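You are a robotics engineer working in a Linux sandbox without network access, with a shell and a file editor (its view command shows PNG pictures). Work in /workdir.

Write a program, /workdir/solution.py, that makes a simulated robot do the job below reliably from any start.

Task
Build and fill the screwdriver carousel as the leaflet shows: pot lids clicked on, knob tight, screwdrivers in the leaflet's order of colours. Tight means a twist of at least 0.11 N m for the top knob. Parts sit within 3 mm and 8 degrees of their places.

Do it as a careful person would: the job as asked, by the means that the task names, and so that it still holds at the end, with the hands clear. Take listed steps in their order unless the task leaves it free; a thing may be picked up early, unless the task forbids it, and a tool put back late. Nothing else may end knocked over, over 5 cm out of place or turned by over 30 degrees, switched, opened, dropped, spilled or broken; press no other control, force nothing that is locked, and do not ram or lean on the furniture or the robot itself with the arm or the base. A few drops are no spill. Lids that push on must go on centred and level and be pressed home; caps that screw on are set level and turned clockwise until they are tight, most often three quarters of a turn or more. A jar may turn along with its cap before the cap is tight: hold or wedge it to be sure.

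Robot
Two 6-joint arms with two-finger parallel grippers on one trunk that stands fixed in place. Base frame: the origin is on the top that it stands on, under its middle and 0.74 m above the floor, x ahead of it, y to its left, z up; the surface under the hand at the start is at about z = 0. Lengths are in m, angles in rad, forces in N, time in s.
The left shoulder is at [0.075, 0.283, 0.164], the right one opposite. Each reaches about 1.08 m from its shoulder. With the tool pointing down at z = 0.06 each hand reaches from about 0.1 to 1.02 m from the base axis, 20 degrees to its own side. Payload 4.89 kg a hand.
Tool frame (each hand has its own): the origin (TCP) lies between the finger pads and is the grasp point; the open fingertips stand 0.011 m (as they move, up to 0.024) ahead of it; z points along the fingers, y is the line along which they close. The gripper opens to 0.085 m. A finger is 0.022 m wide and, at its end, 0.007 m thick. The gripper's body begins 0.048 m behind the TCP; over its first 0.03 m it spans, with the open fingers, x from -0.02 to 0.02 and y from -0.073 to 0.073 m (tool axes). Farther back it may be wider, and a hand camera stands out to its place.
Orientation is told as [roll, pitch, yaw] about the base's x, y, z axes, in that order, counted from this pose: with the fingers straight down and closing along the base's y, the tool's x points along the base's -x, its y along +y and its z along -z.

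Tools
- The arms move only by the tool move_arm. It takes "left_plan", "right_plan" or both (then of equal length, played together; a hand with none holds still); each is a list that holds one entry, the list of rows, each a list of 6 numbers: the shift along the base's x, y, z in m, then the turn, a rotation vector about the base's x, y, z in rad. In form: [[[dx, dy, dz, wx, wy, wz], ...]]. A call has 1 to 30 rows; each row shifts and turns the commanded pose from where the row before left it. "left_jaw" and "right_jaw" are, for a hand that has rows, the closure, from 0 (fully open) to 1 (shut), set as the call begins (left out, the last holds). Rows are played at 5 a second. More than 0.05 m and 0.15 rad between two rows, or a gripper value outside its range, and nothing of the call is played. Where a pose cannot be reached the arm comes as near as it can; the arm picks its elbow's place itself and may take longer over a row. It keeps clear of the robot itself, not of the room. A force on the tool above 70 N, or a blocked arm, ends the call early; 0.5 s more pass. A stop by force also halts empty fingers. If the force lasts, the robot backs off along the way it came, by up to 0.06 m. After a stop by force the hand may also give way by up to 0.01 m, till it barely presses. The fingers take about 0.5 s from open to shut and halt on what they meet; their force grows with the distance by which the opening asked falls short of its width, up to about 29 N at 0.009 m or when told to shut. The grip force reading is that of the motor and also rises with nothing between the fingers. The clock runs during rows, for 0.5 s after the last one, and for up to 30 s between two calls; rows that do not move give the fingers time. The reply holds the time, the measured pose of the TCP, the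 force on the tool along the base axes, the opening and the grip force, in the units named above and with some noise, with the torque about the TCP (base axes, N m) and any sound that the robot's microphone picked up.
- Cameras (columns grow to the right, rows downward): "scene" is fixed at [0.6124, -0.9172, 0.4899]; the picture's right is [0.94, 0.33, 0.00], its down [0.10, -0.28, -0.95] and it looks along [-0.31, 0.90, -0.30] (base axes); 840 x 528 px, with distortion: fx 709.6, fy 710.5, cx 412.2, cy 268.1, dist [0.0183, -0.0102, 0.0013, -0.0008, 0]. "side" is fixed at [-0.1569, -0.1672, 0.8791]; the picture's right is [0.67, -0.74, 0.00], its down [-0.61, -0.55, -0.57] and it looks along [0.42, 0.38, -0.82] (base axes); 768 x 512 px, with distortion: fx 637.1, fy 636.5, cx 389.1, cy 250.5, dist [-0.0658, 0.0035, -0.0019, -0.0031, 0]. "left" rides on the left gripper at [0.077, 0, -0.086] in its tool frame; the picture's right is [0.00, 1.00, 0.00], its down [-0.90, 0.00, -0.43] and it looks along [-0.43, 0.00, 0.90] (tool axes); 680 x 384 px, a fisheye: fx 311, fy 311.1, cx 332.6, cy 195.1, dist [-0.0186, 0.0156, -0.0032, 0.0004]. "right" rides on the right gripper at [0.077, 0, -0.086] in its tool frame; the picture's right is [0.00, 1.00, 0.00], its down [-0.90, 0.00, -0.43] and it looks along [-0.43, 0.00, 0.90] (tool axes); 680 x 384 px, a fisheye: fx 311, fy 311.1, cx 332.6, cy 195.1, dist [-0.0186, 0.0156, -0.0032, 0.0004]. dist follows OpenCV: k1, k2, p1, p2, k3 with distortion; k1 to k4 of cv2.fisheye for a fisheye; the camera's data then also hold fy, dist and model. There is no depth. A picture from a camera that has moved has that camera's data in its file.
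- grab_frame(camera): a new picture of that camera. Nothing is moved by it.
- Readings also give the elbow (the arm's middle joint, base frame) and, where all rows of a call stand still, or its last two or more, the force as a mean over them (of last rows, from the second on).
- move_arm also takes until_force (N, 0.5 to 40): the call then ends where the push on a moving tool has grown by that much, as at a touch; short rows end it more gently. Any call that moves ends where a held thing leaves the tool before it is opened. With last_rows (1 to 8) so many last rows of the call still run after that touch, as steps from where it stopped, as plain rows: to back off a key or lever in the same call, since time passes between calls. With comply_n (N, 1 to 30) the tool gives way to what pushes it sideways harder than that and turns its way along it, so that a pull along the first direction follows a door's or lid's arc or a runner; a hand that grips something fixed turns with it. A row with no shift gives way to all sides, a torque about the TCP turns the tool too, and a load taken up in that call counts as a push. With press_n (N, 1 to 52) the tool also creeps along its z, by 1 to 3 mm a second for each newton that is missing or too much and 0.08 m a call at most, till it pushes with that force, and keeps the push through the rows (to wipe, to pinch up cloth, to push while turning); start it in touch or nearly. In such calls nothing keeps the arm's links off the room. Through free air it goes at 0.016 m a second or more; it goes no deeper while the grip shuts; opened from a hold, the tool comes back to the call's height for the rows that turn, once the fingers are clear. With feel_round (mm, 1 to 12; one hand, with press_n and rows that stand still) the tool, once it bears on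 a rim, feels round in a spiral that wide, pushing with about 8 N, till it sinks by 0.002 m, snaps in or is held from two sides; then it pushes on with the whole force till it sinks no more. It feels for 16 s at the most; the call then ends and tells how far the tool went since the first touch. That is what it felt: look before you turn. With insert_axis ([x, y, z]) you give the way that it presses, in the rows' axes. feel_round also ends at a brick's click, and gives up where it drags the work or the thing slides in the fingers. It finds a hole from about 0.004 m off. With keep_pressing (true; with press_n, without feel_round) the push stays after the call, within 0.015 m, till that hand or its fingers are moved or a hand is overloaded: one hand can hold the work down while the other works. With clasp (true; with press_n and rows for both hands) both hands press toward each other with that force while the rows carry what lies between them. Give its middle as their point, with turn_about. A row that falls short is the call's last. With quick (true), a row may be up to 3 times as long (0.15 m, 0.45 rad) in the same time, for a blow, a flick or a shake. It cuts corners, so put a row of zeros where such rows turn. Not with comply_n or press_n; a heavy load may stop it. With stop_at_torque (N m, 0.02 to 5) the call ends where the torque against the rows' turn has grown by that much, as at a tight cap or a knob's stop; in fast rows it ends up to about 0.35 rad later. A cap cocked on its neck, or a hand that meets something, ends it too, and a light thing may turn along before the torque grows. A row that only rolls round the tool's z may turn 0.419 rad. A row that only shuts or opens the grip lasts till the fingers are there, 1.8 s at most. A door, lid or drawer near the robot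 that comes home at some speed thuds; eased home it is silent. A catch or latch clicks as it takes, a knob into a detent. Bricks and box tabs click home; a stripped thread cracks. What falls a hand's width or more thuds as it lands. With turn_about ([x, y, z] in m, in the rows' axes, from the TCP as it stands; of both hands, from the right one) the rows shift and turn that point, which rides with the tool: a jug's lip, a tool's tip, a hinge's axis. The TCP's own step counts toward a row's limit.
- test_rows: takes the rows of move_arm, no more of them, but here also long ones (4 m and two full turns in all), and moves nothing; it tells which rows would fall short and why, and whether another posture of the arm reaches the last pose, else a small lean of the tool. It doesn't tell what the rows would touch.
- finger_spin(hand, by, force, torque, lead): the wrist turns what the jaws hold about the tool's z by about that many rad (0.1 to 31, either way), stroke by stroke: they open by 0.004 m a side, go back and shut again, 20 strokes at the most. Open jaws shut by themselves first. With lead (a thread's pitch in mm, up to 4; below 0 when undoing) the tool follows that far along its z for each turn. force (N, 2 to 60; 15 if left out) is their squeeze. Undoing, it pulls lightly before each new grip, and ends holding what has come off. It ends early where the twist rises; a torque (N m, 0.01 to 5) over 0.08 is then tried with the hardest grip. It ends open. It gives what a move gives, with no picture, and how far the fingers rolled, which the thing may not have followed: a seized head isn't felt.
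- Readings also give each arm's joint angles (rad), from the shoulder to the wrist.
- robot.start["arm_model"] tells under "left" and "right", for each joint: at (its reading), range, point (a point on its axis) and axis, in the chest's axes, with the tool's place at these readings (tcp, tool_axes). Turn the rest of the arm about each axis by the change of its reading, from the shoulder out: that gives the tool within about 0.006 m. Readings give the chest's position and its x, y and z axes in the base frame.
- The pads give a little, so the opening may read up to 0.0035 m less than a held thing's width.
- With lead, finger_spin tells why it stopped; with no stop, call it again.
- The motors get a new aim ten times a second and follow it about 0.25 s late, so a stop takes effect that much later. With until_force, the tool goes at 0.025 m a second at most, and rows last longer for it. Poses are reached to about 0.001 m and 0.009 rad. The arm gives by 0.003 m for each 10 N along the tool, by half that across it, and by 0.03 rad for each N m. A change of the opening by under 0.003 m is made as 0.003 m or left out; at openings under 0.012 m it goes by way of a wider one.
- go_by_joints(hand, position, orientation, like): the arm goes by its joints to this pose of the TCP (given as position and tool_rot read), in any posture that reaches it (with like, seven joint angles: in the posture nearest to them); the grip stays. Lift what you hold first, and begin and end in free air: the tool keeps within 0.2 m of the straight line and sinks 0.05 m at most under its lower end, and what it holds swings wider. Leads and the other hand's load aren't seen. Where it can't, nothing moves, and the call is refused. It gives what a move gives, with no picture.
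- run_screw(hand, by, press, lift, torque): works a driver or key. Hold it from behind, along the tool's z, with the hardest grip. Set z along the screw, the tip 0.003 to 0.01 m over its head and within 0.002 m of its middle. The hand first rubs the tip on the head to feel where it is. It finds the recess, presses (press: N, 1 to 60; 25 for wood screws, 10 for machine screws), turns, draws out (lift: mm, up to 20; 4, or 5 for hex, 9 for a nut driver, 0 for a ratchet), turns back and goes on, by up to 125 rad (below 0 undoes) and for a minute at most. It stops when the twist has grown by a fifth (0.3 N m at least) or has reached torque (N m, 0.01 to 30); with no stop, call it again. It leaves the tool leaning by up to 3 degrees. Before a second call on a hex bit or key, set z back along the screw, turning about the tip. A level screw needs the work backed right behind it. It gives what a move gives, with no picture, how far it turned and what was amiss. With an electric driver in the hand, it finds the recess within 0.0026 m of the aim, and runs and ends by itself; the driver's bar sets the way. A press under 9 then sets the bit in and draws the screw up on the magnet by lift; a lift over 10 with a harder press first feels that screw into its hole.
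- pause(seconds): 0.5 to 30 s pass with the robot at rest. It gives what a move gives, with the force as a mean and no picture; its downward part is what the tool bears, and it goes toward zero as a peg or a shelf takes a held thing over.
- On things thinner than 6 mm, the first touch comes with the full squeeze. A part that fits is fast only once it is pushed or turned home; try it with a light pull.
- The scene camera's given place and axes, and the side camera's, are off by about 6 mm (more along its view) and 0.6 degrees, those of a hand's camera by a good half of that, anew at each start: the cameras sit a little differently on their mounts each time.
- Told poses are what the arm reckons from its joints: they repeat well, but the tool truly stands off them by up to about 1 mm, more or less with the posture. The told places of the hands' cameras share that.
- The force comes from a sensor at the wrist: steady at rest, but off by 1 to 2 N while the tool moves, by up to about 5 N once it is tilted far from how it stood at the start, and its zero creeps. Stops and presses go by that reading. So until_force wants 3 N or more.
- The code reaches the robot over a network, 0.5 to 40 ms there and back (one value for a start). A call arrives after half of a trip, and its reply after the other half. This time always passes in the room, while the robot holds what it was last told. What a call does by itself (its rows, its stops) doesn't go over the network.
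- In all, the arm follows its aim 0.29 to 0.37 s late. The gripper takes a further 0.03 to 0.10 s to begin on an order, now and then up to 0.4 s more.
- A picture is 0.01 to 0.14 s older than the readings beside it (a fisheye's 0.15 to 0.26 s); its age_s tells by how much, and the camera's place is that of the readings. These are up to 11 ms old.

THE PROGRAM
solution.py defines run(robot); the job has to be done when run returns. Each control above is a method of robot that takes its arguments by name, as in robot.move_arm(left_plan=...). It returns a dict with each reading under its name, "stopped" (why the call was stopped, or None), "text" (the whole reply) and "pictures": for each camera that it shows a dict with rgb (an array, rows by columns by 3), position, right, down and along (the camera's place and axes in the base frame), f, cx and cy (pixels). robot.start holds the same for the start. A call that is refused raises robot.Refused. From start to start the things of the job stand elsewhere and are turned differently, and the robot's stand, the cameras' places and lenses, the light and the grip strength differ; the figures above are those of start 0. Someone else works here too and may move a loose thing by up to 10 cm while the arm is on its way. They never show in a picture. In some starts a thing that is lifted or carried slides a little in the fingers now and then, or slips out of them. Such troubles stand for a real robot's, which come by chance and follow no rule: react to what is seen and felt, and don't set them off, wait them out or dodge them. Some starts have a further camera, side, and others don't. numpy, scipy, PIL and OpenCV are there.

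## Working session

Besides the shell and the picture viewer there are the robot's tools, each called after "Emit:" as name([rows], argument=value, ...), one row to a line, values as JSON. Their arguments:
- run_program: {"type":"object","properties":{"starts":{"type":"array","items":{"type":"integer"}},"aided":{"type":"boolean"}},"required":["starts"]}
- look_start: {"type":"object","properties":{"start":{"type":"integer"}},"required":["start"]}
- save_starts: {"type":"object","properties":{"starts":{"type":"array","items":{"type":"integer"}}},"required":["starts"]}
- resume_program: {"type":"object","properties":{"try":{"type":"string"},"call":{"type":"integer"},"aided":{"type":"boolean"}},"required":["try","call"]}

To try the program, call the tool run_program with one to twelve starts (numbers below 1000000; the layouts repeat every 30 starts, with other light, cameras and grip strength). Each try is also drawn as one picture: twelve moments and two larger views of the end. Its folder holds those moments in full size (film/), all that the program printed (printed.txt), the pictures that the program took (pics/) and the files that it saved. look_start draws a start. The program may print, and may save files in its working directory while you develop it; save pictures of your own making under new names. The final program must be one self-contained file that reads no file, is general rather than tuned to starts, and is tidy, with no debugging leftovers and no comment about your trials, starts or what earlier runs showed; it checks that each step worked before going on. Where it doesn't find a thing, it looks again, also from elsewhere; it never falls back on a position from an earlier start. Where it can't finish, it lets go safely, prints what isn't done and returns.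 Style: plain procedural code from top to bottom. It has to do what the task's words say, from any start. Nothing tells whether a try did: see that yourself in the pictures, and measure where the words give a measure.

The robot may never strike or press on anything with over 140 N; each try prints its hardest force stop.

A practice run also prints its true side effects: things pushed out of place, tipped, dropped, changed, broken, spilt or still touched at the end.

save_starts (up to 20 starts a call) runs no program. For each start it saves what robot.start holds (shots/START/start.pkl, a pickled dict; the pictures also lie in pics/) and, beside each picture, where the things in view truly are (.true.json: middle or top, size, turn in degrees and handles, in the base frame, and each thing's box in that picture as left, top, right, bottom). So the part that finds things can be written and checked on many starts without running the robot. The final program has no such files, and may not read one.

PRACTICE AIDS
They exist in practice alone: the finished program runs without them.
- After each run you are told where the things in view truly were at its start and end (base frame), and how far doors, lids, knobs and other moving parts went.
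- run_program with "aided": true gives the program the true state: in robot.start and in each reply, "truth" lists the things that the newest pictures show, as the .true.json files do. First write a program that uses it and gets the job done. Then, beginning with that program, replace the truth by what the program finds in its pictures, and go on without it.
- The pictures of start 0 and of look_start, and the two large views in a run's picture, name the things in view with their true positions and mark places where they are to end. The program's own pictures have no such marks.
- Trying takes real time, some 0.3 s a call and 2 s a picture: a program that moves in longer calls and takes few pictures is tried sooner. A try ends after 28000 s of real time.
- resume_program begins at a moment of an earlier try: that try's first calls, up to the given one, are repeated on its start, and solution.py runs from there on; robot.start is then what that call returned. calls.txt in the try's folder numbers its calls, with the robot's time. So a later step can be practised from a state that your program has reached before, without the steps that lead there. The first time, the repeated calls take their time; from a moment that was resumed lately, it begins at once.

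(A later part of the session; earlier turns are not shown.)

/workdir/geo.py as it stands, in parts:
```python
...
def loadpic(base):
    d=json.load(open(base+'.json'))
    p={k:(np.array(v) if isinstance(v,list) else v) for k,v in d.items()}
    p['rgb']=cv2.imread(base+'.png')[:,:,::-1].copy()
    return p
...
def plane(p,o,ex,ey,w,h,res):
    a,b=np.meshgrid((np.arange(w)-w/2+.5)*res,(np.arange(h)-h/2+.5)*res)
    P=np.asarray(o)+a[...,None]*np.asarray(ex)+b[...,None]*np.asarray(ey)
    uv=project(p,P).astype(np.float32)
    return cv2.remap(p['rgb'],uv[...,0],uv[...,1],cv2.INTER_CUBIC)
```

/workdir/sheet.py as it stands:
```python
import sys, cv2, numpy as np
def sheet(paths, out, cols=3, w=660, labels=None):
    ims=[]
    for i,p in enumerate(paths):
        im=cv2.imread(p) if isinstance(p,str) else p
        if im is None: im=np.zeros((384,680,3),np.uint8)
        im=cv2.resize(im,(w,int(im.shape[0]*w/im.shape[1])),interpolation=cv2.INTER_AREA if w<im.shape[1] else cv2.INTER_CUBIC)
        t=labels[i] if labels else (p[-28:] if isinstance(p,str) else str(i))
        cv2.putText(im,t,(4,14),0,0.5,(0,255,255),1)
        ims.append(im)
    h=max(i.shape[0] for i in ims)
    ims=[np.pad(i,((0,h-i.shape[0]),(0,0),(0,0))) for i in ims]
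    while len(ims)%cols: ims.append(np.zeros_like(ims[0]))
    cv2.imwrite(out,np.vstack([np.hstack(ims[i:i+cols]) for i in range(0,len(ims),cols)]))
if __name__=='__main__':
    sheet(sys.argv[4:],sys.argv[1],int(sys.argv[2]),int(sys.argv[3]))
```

View /workdir/v/a.png

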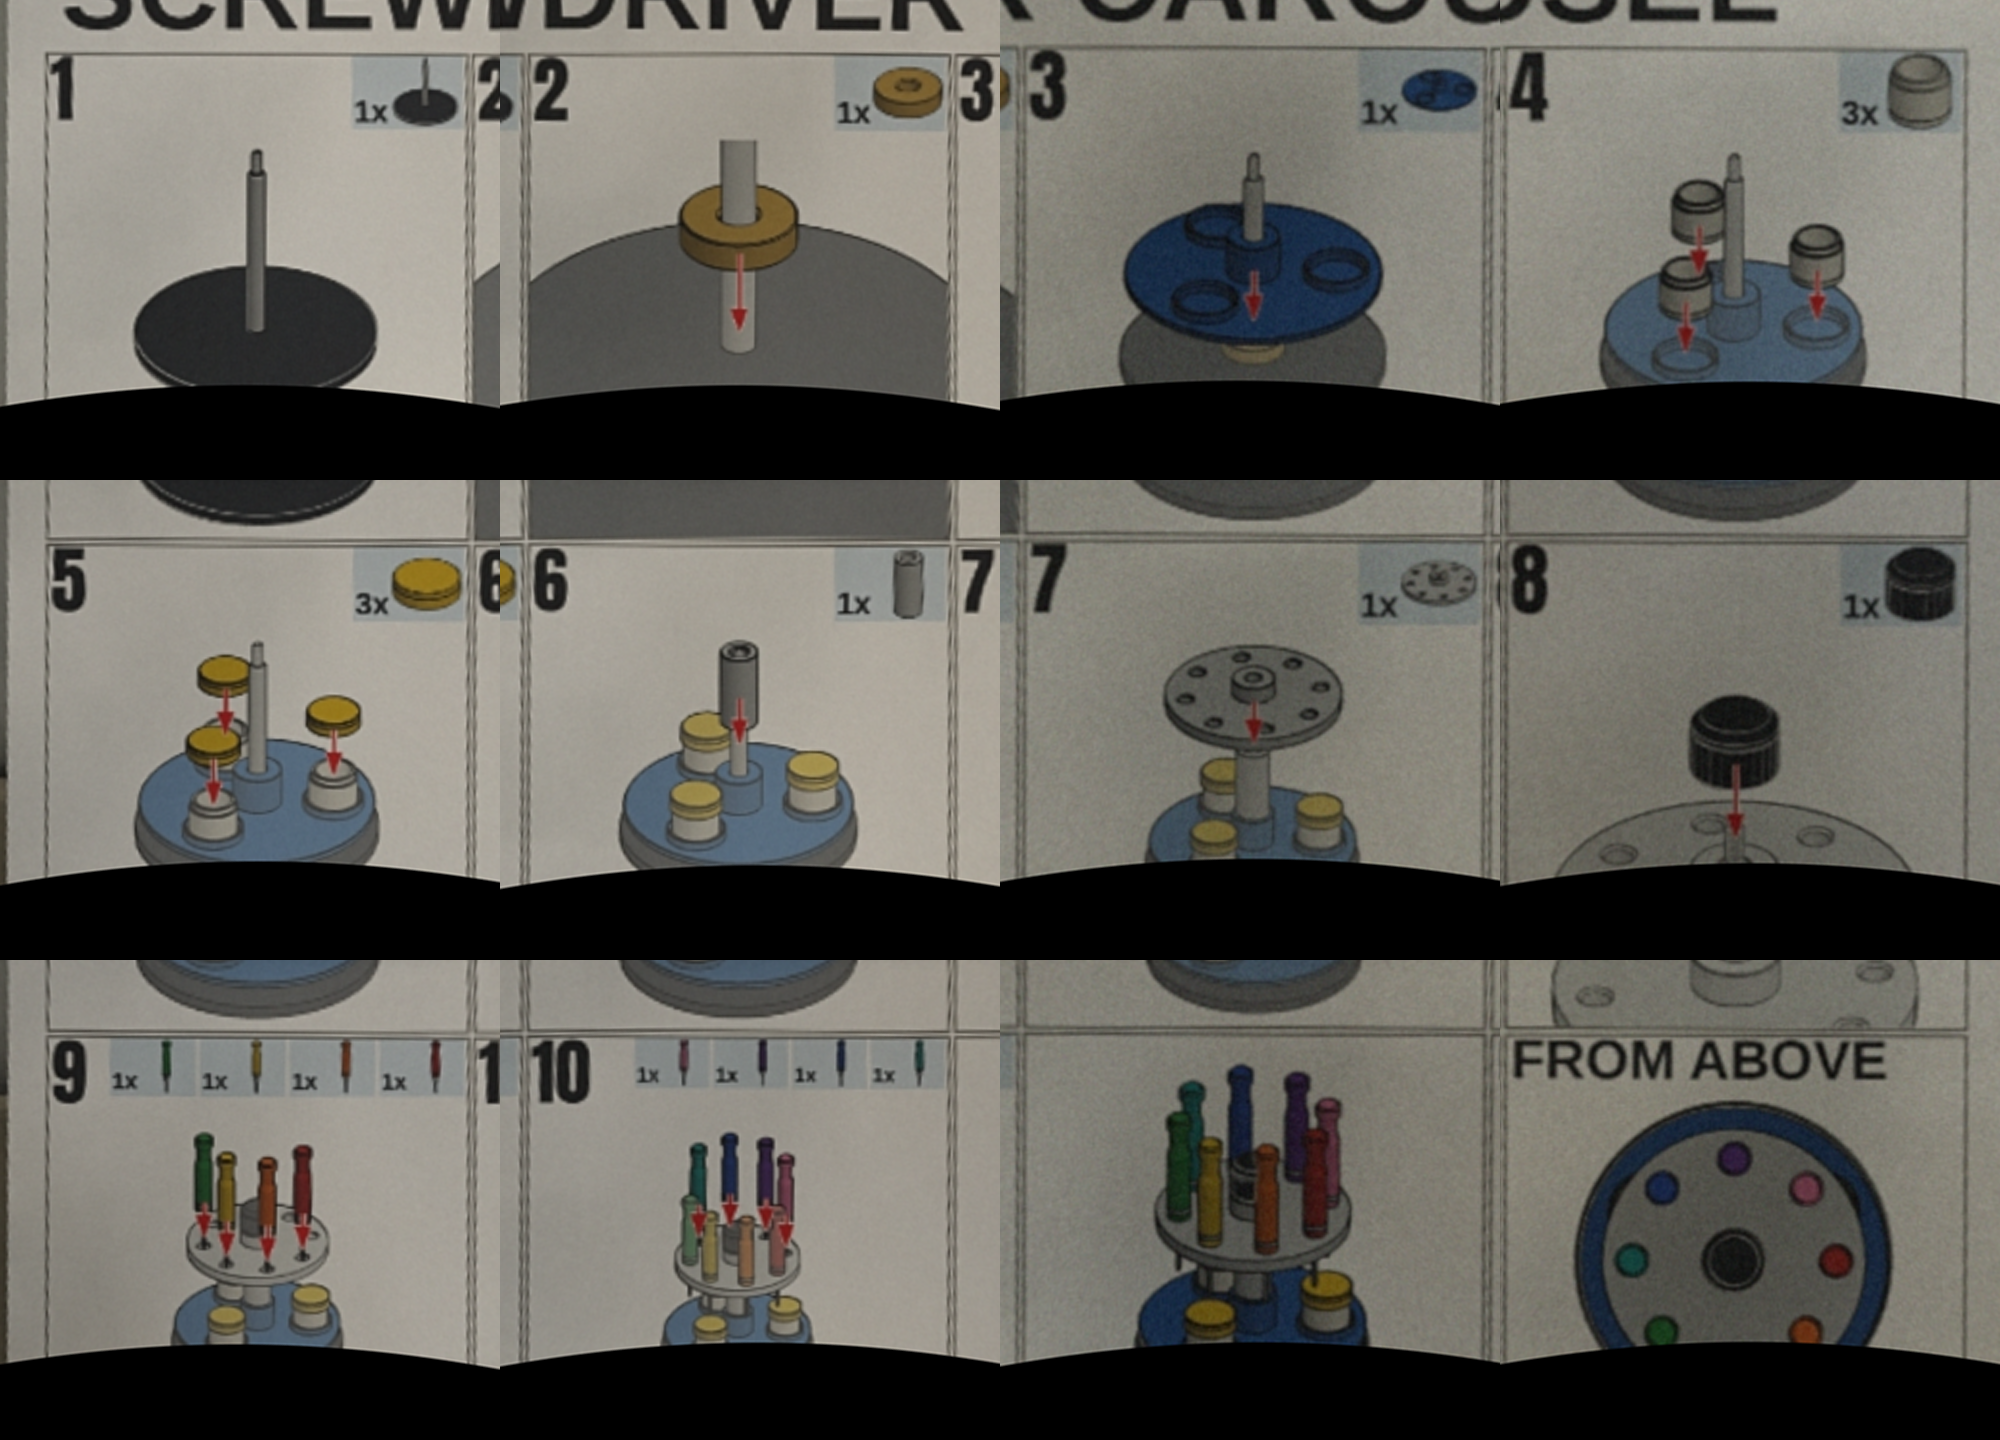

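View /workdir/runs/003_start0/film.png

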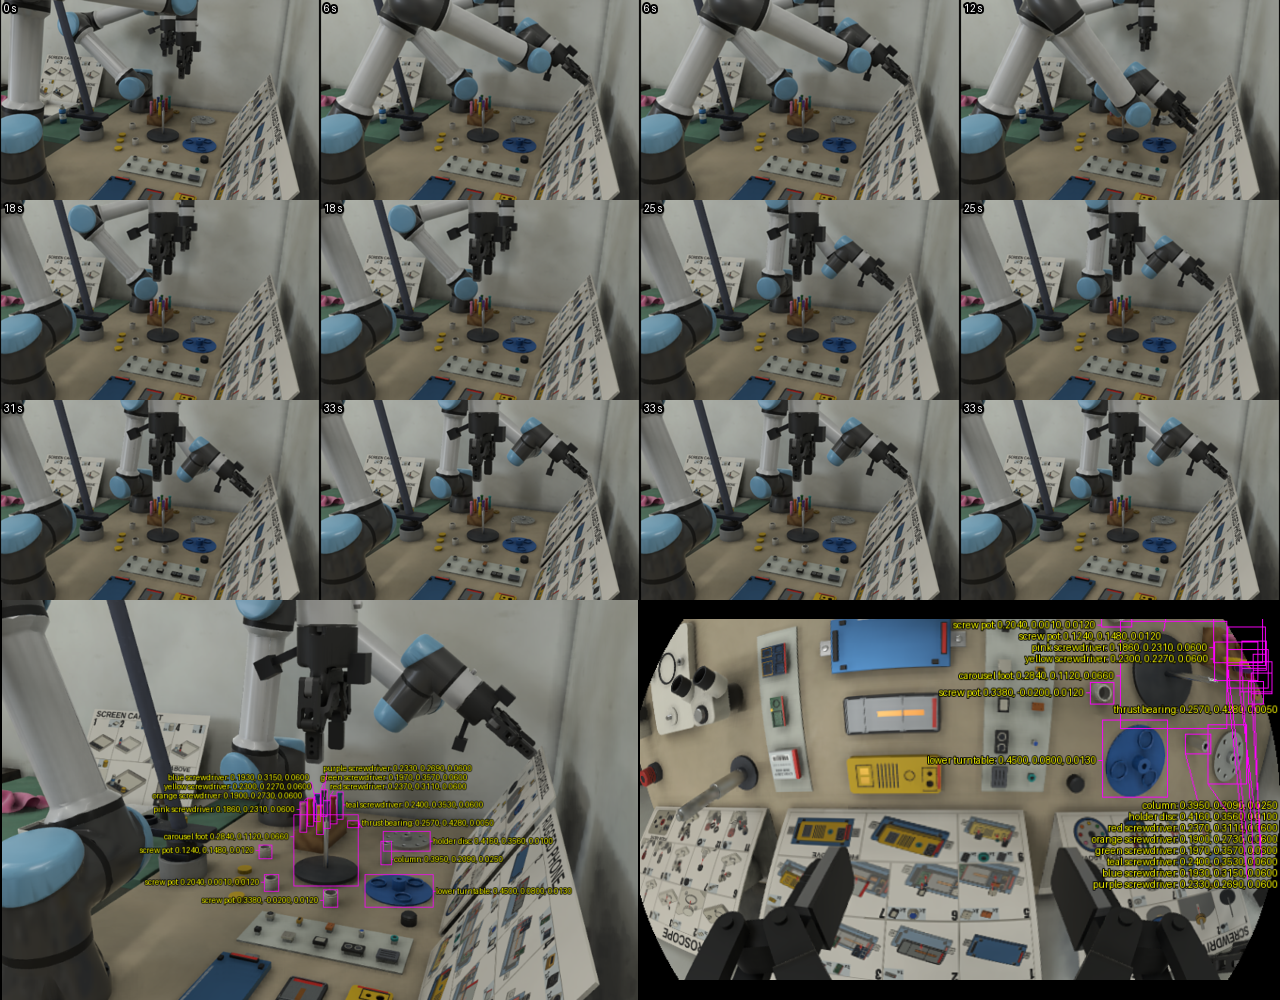

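```bash
cd /workdir; python3 sheet.py v/a.png 5 400 $(for s in $(seq 0 29); do echo shots/$s/pics/000_right.png; done); python3 - <<'E'
from geo import *
import glob
from sheet import sheet
up=np.array([0.5,0,0.866])
ims=[]
for s in range(30):
    p=loadpic(f'shots/{s}/pics/000_right')
    ims.append(plane(p,np.array([0.555,0.1,0])+up*0.07,[0,-1,0],-up,480,240,0.001)[:,:,::-1].copy())
sheet(ims,'v/b.png',4,480)
for s in range(30):
    T={}
    for f in glob.glob(f'/workdir/shots/{s}/pics/*.true.json'):
        for t in json.load(open(f))['things']:
            T[t['name']]=t
    print(s,T['carousel foot']['yaw'],T['lower turntable']['yaw'],T['holder disc']['yaw'],T['red screwdriver']['yaw'],[ (n[:3],T[n]['centre'][:2]) for n in T if n.split()[0] in('pink','green','yellow','teal')], pickle.load(open(f'shots/{s}/start.pkl','rb'))['left_joint angles'][:2])
E
```

```text
0 -91.0 -98.0 137.0 -94.0 [('yel', [0.229, 0.227]), ('gre', [0.195, 0.356]), ('tea', [0.239, 0.352]), ('pin', [0.185, 0.23])] [-0.108, -0.805]
1 -91.0 -87.0 176.0 -92.0 [('yel', [0.278, 0.227]), ('gre', [0.239, 0.355]), ('tea', [0.283, 0.353]), ('pin', [0.234, 0.229])] [-0.328, -0.705]
2 -90.0 -90.0 0.0 -116.0 [('yel', [0.213, 0.251]), ('gre', [0.229, 0.384]), ('tea', [0.269, 0.364]), ('pin', [0.174, 0.271])] [-0.188, -0.923]
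3 -88.0 -3.0 177.0 -90.0 [('yel', [0.241, 0.225]), ('gre', [0.198, 0.351]), ('tea', [0.242, 0.351]), ('pin', [0.197, 0.225])] [-0.122, -0.846]
4 2.0 -88.0 -8.0 -110.0 [('yel', [0.191, 0.247]), ('gre', [0.192, 0.381]), ('tea', [0.233, 0.366]), ('pin', [0.149, 0.262])] [0.007, 0.255]
5 -84.0 -89.0 105.0 -80.0 [('yel', [0.291, 0.234]), ('gre', [0.226, 0.35]), ('tea', [0.269, 0.358]), ('pin', [0.247, 0.226])] [-0.466, -0.77]
6 -90.0 -92.0 -56.0 -89.0 [('yel', [0.278, 0.283]), ('gre', [0.233, 0.408]), ('tea', [0.277, 0.409]), ('pin', [0.234, 0.282])] [-0.379, -0.747]
7 -90.0 -92.0 -32.0 -83.0 [('yel', [0.249, 0.271]), ('gre', [0.189, 0.391]), ('tea', [0.233, 0.396]), ('pin', [0.205, 0.266])] [-0.218, -0.621]
8 -90.0 -91.0 31.0 -90.0 [('yel', [0.275, 0.219]), ('gre', [0.231, 0.345]), ('tea', [0.275, 0.345]), ('pin', [0.231, 0.219])] [-0.442, -0.796]
9 -90.0 -81.0 -104.0 -96.0 [('yel', [0.229, 0.271]), ('gre', [0.199, 0.401]), ('tea', [0.243, 0.396]), ('pin', [0.186, 0.276])] [-0.068, -0.815]
10 -88.0 -99.0 -61.0 -91.0 [('yel', [0.293, 0.25]), ('gre', [0.25, 0.377]), ('tea', [0.294, 0.376]), ('pin', [0.249, 0.251])] [-0.454, -0.792]
11 -91.0 -90.0 -2.0 -92.0 [('yel', [0.257, 0.268]), ('gre', [0.217, 0.395]), ('tea', [0.261, 0.394]), ('pin', [0.213, 0.269])] [-0.3, -0.951]
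12 -90.0 -92.0 36.0 -81.0 [('yel', [0.258, 0.254]), ('gre', [0.194, 0.371]), ('tea', [0.238, 0.378]), ('pin', [0.215, 0.247])] [-0.222, -0.602]
13 -89.0 -3.0 17.0 -128.0 [('yel', [0.124, 0.142]), ('gre', [0.155, 0.272]), ('tea', [0.192, 0.248]), ('pin', [0.087, 0.166])] [0.007, 0.255]
14 -91.0 -97.0 -166.0 -106.0 [('yel', [0.204, 0.304]), ('gre', [0.197, 0.437]), ('tea', [0.239, 0.425]), ('pin', [0.162, 0.316])] [-0.028, -0.775]
15 -89.0 -93.0 64.0 -90.0 [('yel', [0.269, 0.254]), ('gre', [0.224, 0.379]), ('tea', [0.268, 0.38]), ('pin', [0.225, 0.253])] [-0.265, -0.653]
16 -88.0 -90.0 -14.0 -101.0 [('yel', [0.21, 0.26]), ('gre', [0.192, 0.392]), ('tea', [0.235, 0.383]), ('pin', [0.166, 0.268])] [-0.113, -0.859]
17 -87.0 79.0 151.0 -95.0 [('yel', [0.227, 0.304]), ('gre', [0.195, 0.433]), ('tea', [0.239, 0.429]), ('pin', [0.183, 0.308])] [-0.096, -0.846]
18 -94.0 -89.0 169.0 -93.0 [('yel', [0.331, 0.245]), ('gre', [0.295, 0.374]), ('tea', [0.338, 0.371]), ('pin', [0.287, 0.248])] [-0.45, -0.784]
19 -93.0 -91.0 76.0 -89.0 [('yel', [0.27, 0.256]), ('gre', [0.224, 0.381]), ('tea', [0.268, 0.382]), ('pin', [0.226, 0.255])] [-0.499, -0.782]
20 -90.0 -90.0 -77.0 -90.0 [('yel', [0.261, 0.232]), ('gre', [0.217, 0.358]), ('tea', [0.261, 0.358]), ('pin', [0.217, 0.232])] [-0.454, -0.78]
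21 -90.0 -92.0 6.0 -93.0 [('yel', [0.289, 0.229]), ('gre', [0.252, 0.357]), ('tea', [0.296, 0.355]), ('pin', [0.245, 0.231])] [-0.225, -0.623]
22 -88.0 -83.0 -92.0 -82.0 [('yel', [0.271, 0.369]), ('gre', [0.211, 0.488]), ('tea', [0.255, 0.494]), ('pin', [0.228, 0.363])] [-0.513, -0.182]
23 88.0 -92.0 112.0 -103.0 [('yel', [0.273, 0.242]), ('gre', [0.259, 0.375]), ('tea', [0.302, 0.365]), ('pin', [0.23, 0.253])] [-0.271, -0.634]
24 -88.0 -95.0 -102.0 -91.0 [('yel', [0.279, 0.215]), ('gre', [0.238, 0.342]), ('tea', [0.282, 0.341]), ('pin', [0.235, 0.216])] [-0.538, -0.855]
25 -96.0 -91.0 -101.0 -91.0 [('yel', [0.231, 0.27]), ('gre', [0.189, 0.397]), ('tea', [0.233, 0.396]), ('pin', [0.187, 0.271])] [-0.258, -0.916]
26 -87.0 -93.0 65.0 -85.0 [('yel', [0.32, 0.232]), ('gre', [0.266, 0.354]), ('tea', [0.31, 0.358]), ('pin', [0.277, 0.228])] [-0.48, -0.826]
27 -91.0 -90.0 -5.0 -83.0 [('yel', [0.265, 0.252]), ('gre', [0.205, 0.371]), ('tea', [0.249, 0.377]), ('pin', [0.221, 0.246])] [-0.476, -0.812]
28 -90.0 -90.0 141.0 -90.0 [('yel', [0.27, 0.232]), ('gre', [0.226, 0.358]), ('tea', [0.27, 0.358]), ('pin', [0.226, 0.232])] [-0.258, -0.653]
29 -90.0 -96.0 -89.0 -84.0 [('yel', [0.27, 0.268]), ('gre', [0.214, 0.389]), ('tea', [0.258, 0.394]), ('pin', [0.226, 0.264])] [-0.347, -0.724]
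```

View /workdir/v/b.png

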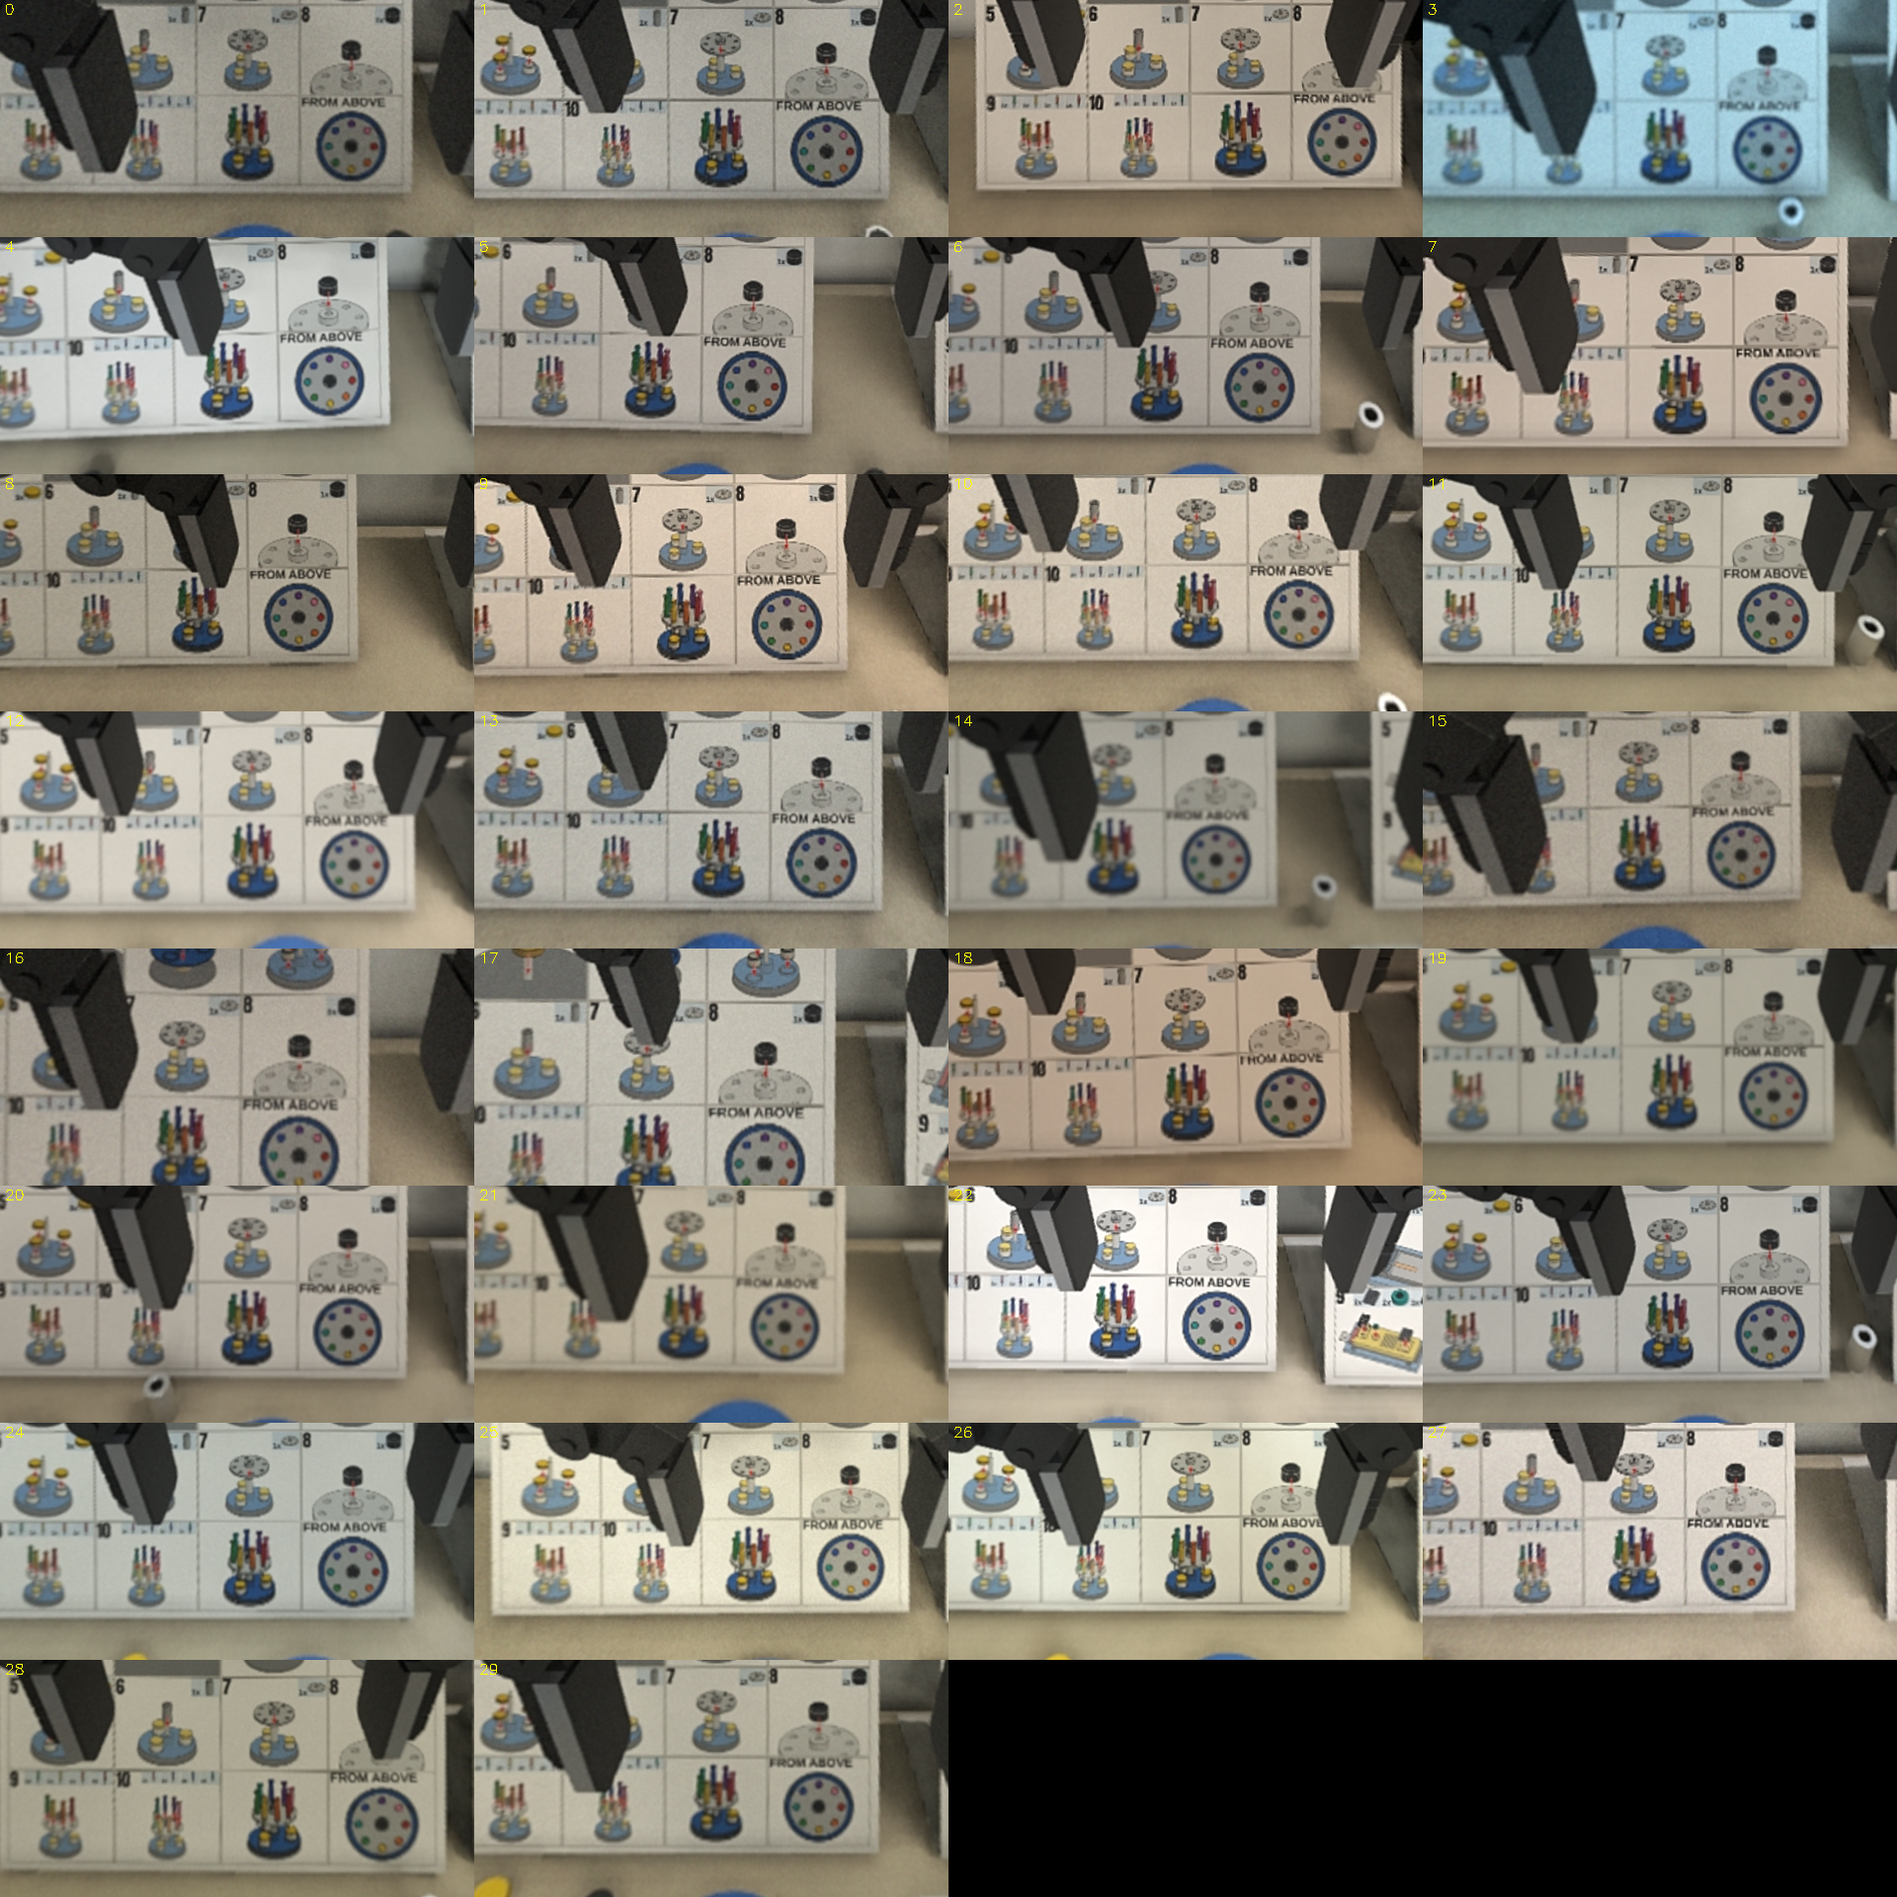

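```bash
cd /workdir; python3 - <<'E'
from geo import *
import glob
from sheet import sheet
ims=[]
for s in range(30):
    p=loadpic(f'shots/{s}/pics/000_side')
    im=plane(p,[0.3,0.18,0.01],[0,-1,0],[-1,0,0],660,560,0.00125)[:,:,::-1].copy()
    for x in np.arange(0,0.7,0.1):
        for y in np.arange(-0.2,0.6,0.1):
            cv2.circle(im,(int(330-(y-0.18)/0.00125),int(280-(x-0.3)/0.00125)),2 if abs(y)>1e-6 else 4,(0,0,255),-1)
    ims.append(im)
sheet(ims[:15],'v/a.png',4,500,labels=[str(i) for i in range(15)])
sheet(ims[15:],'v/b.png',4,500,labels=[str(i) for i in range(15,30)])
E
```

```text
(no output)
```

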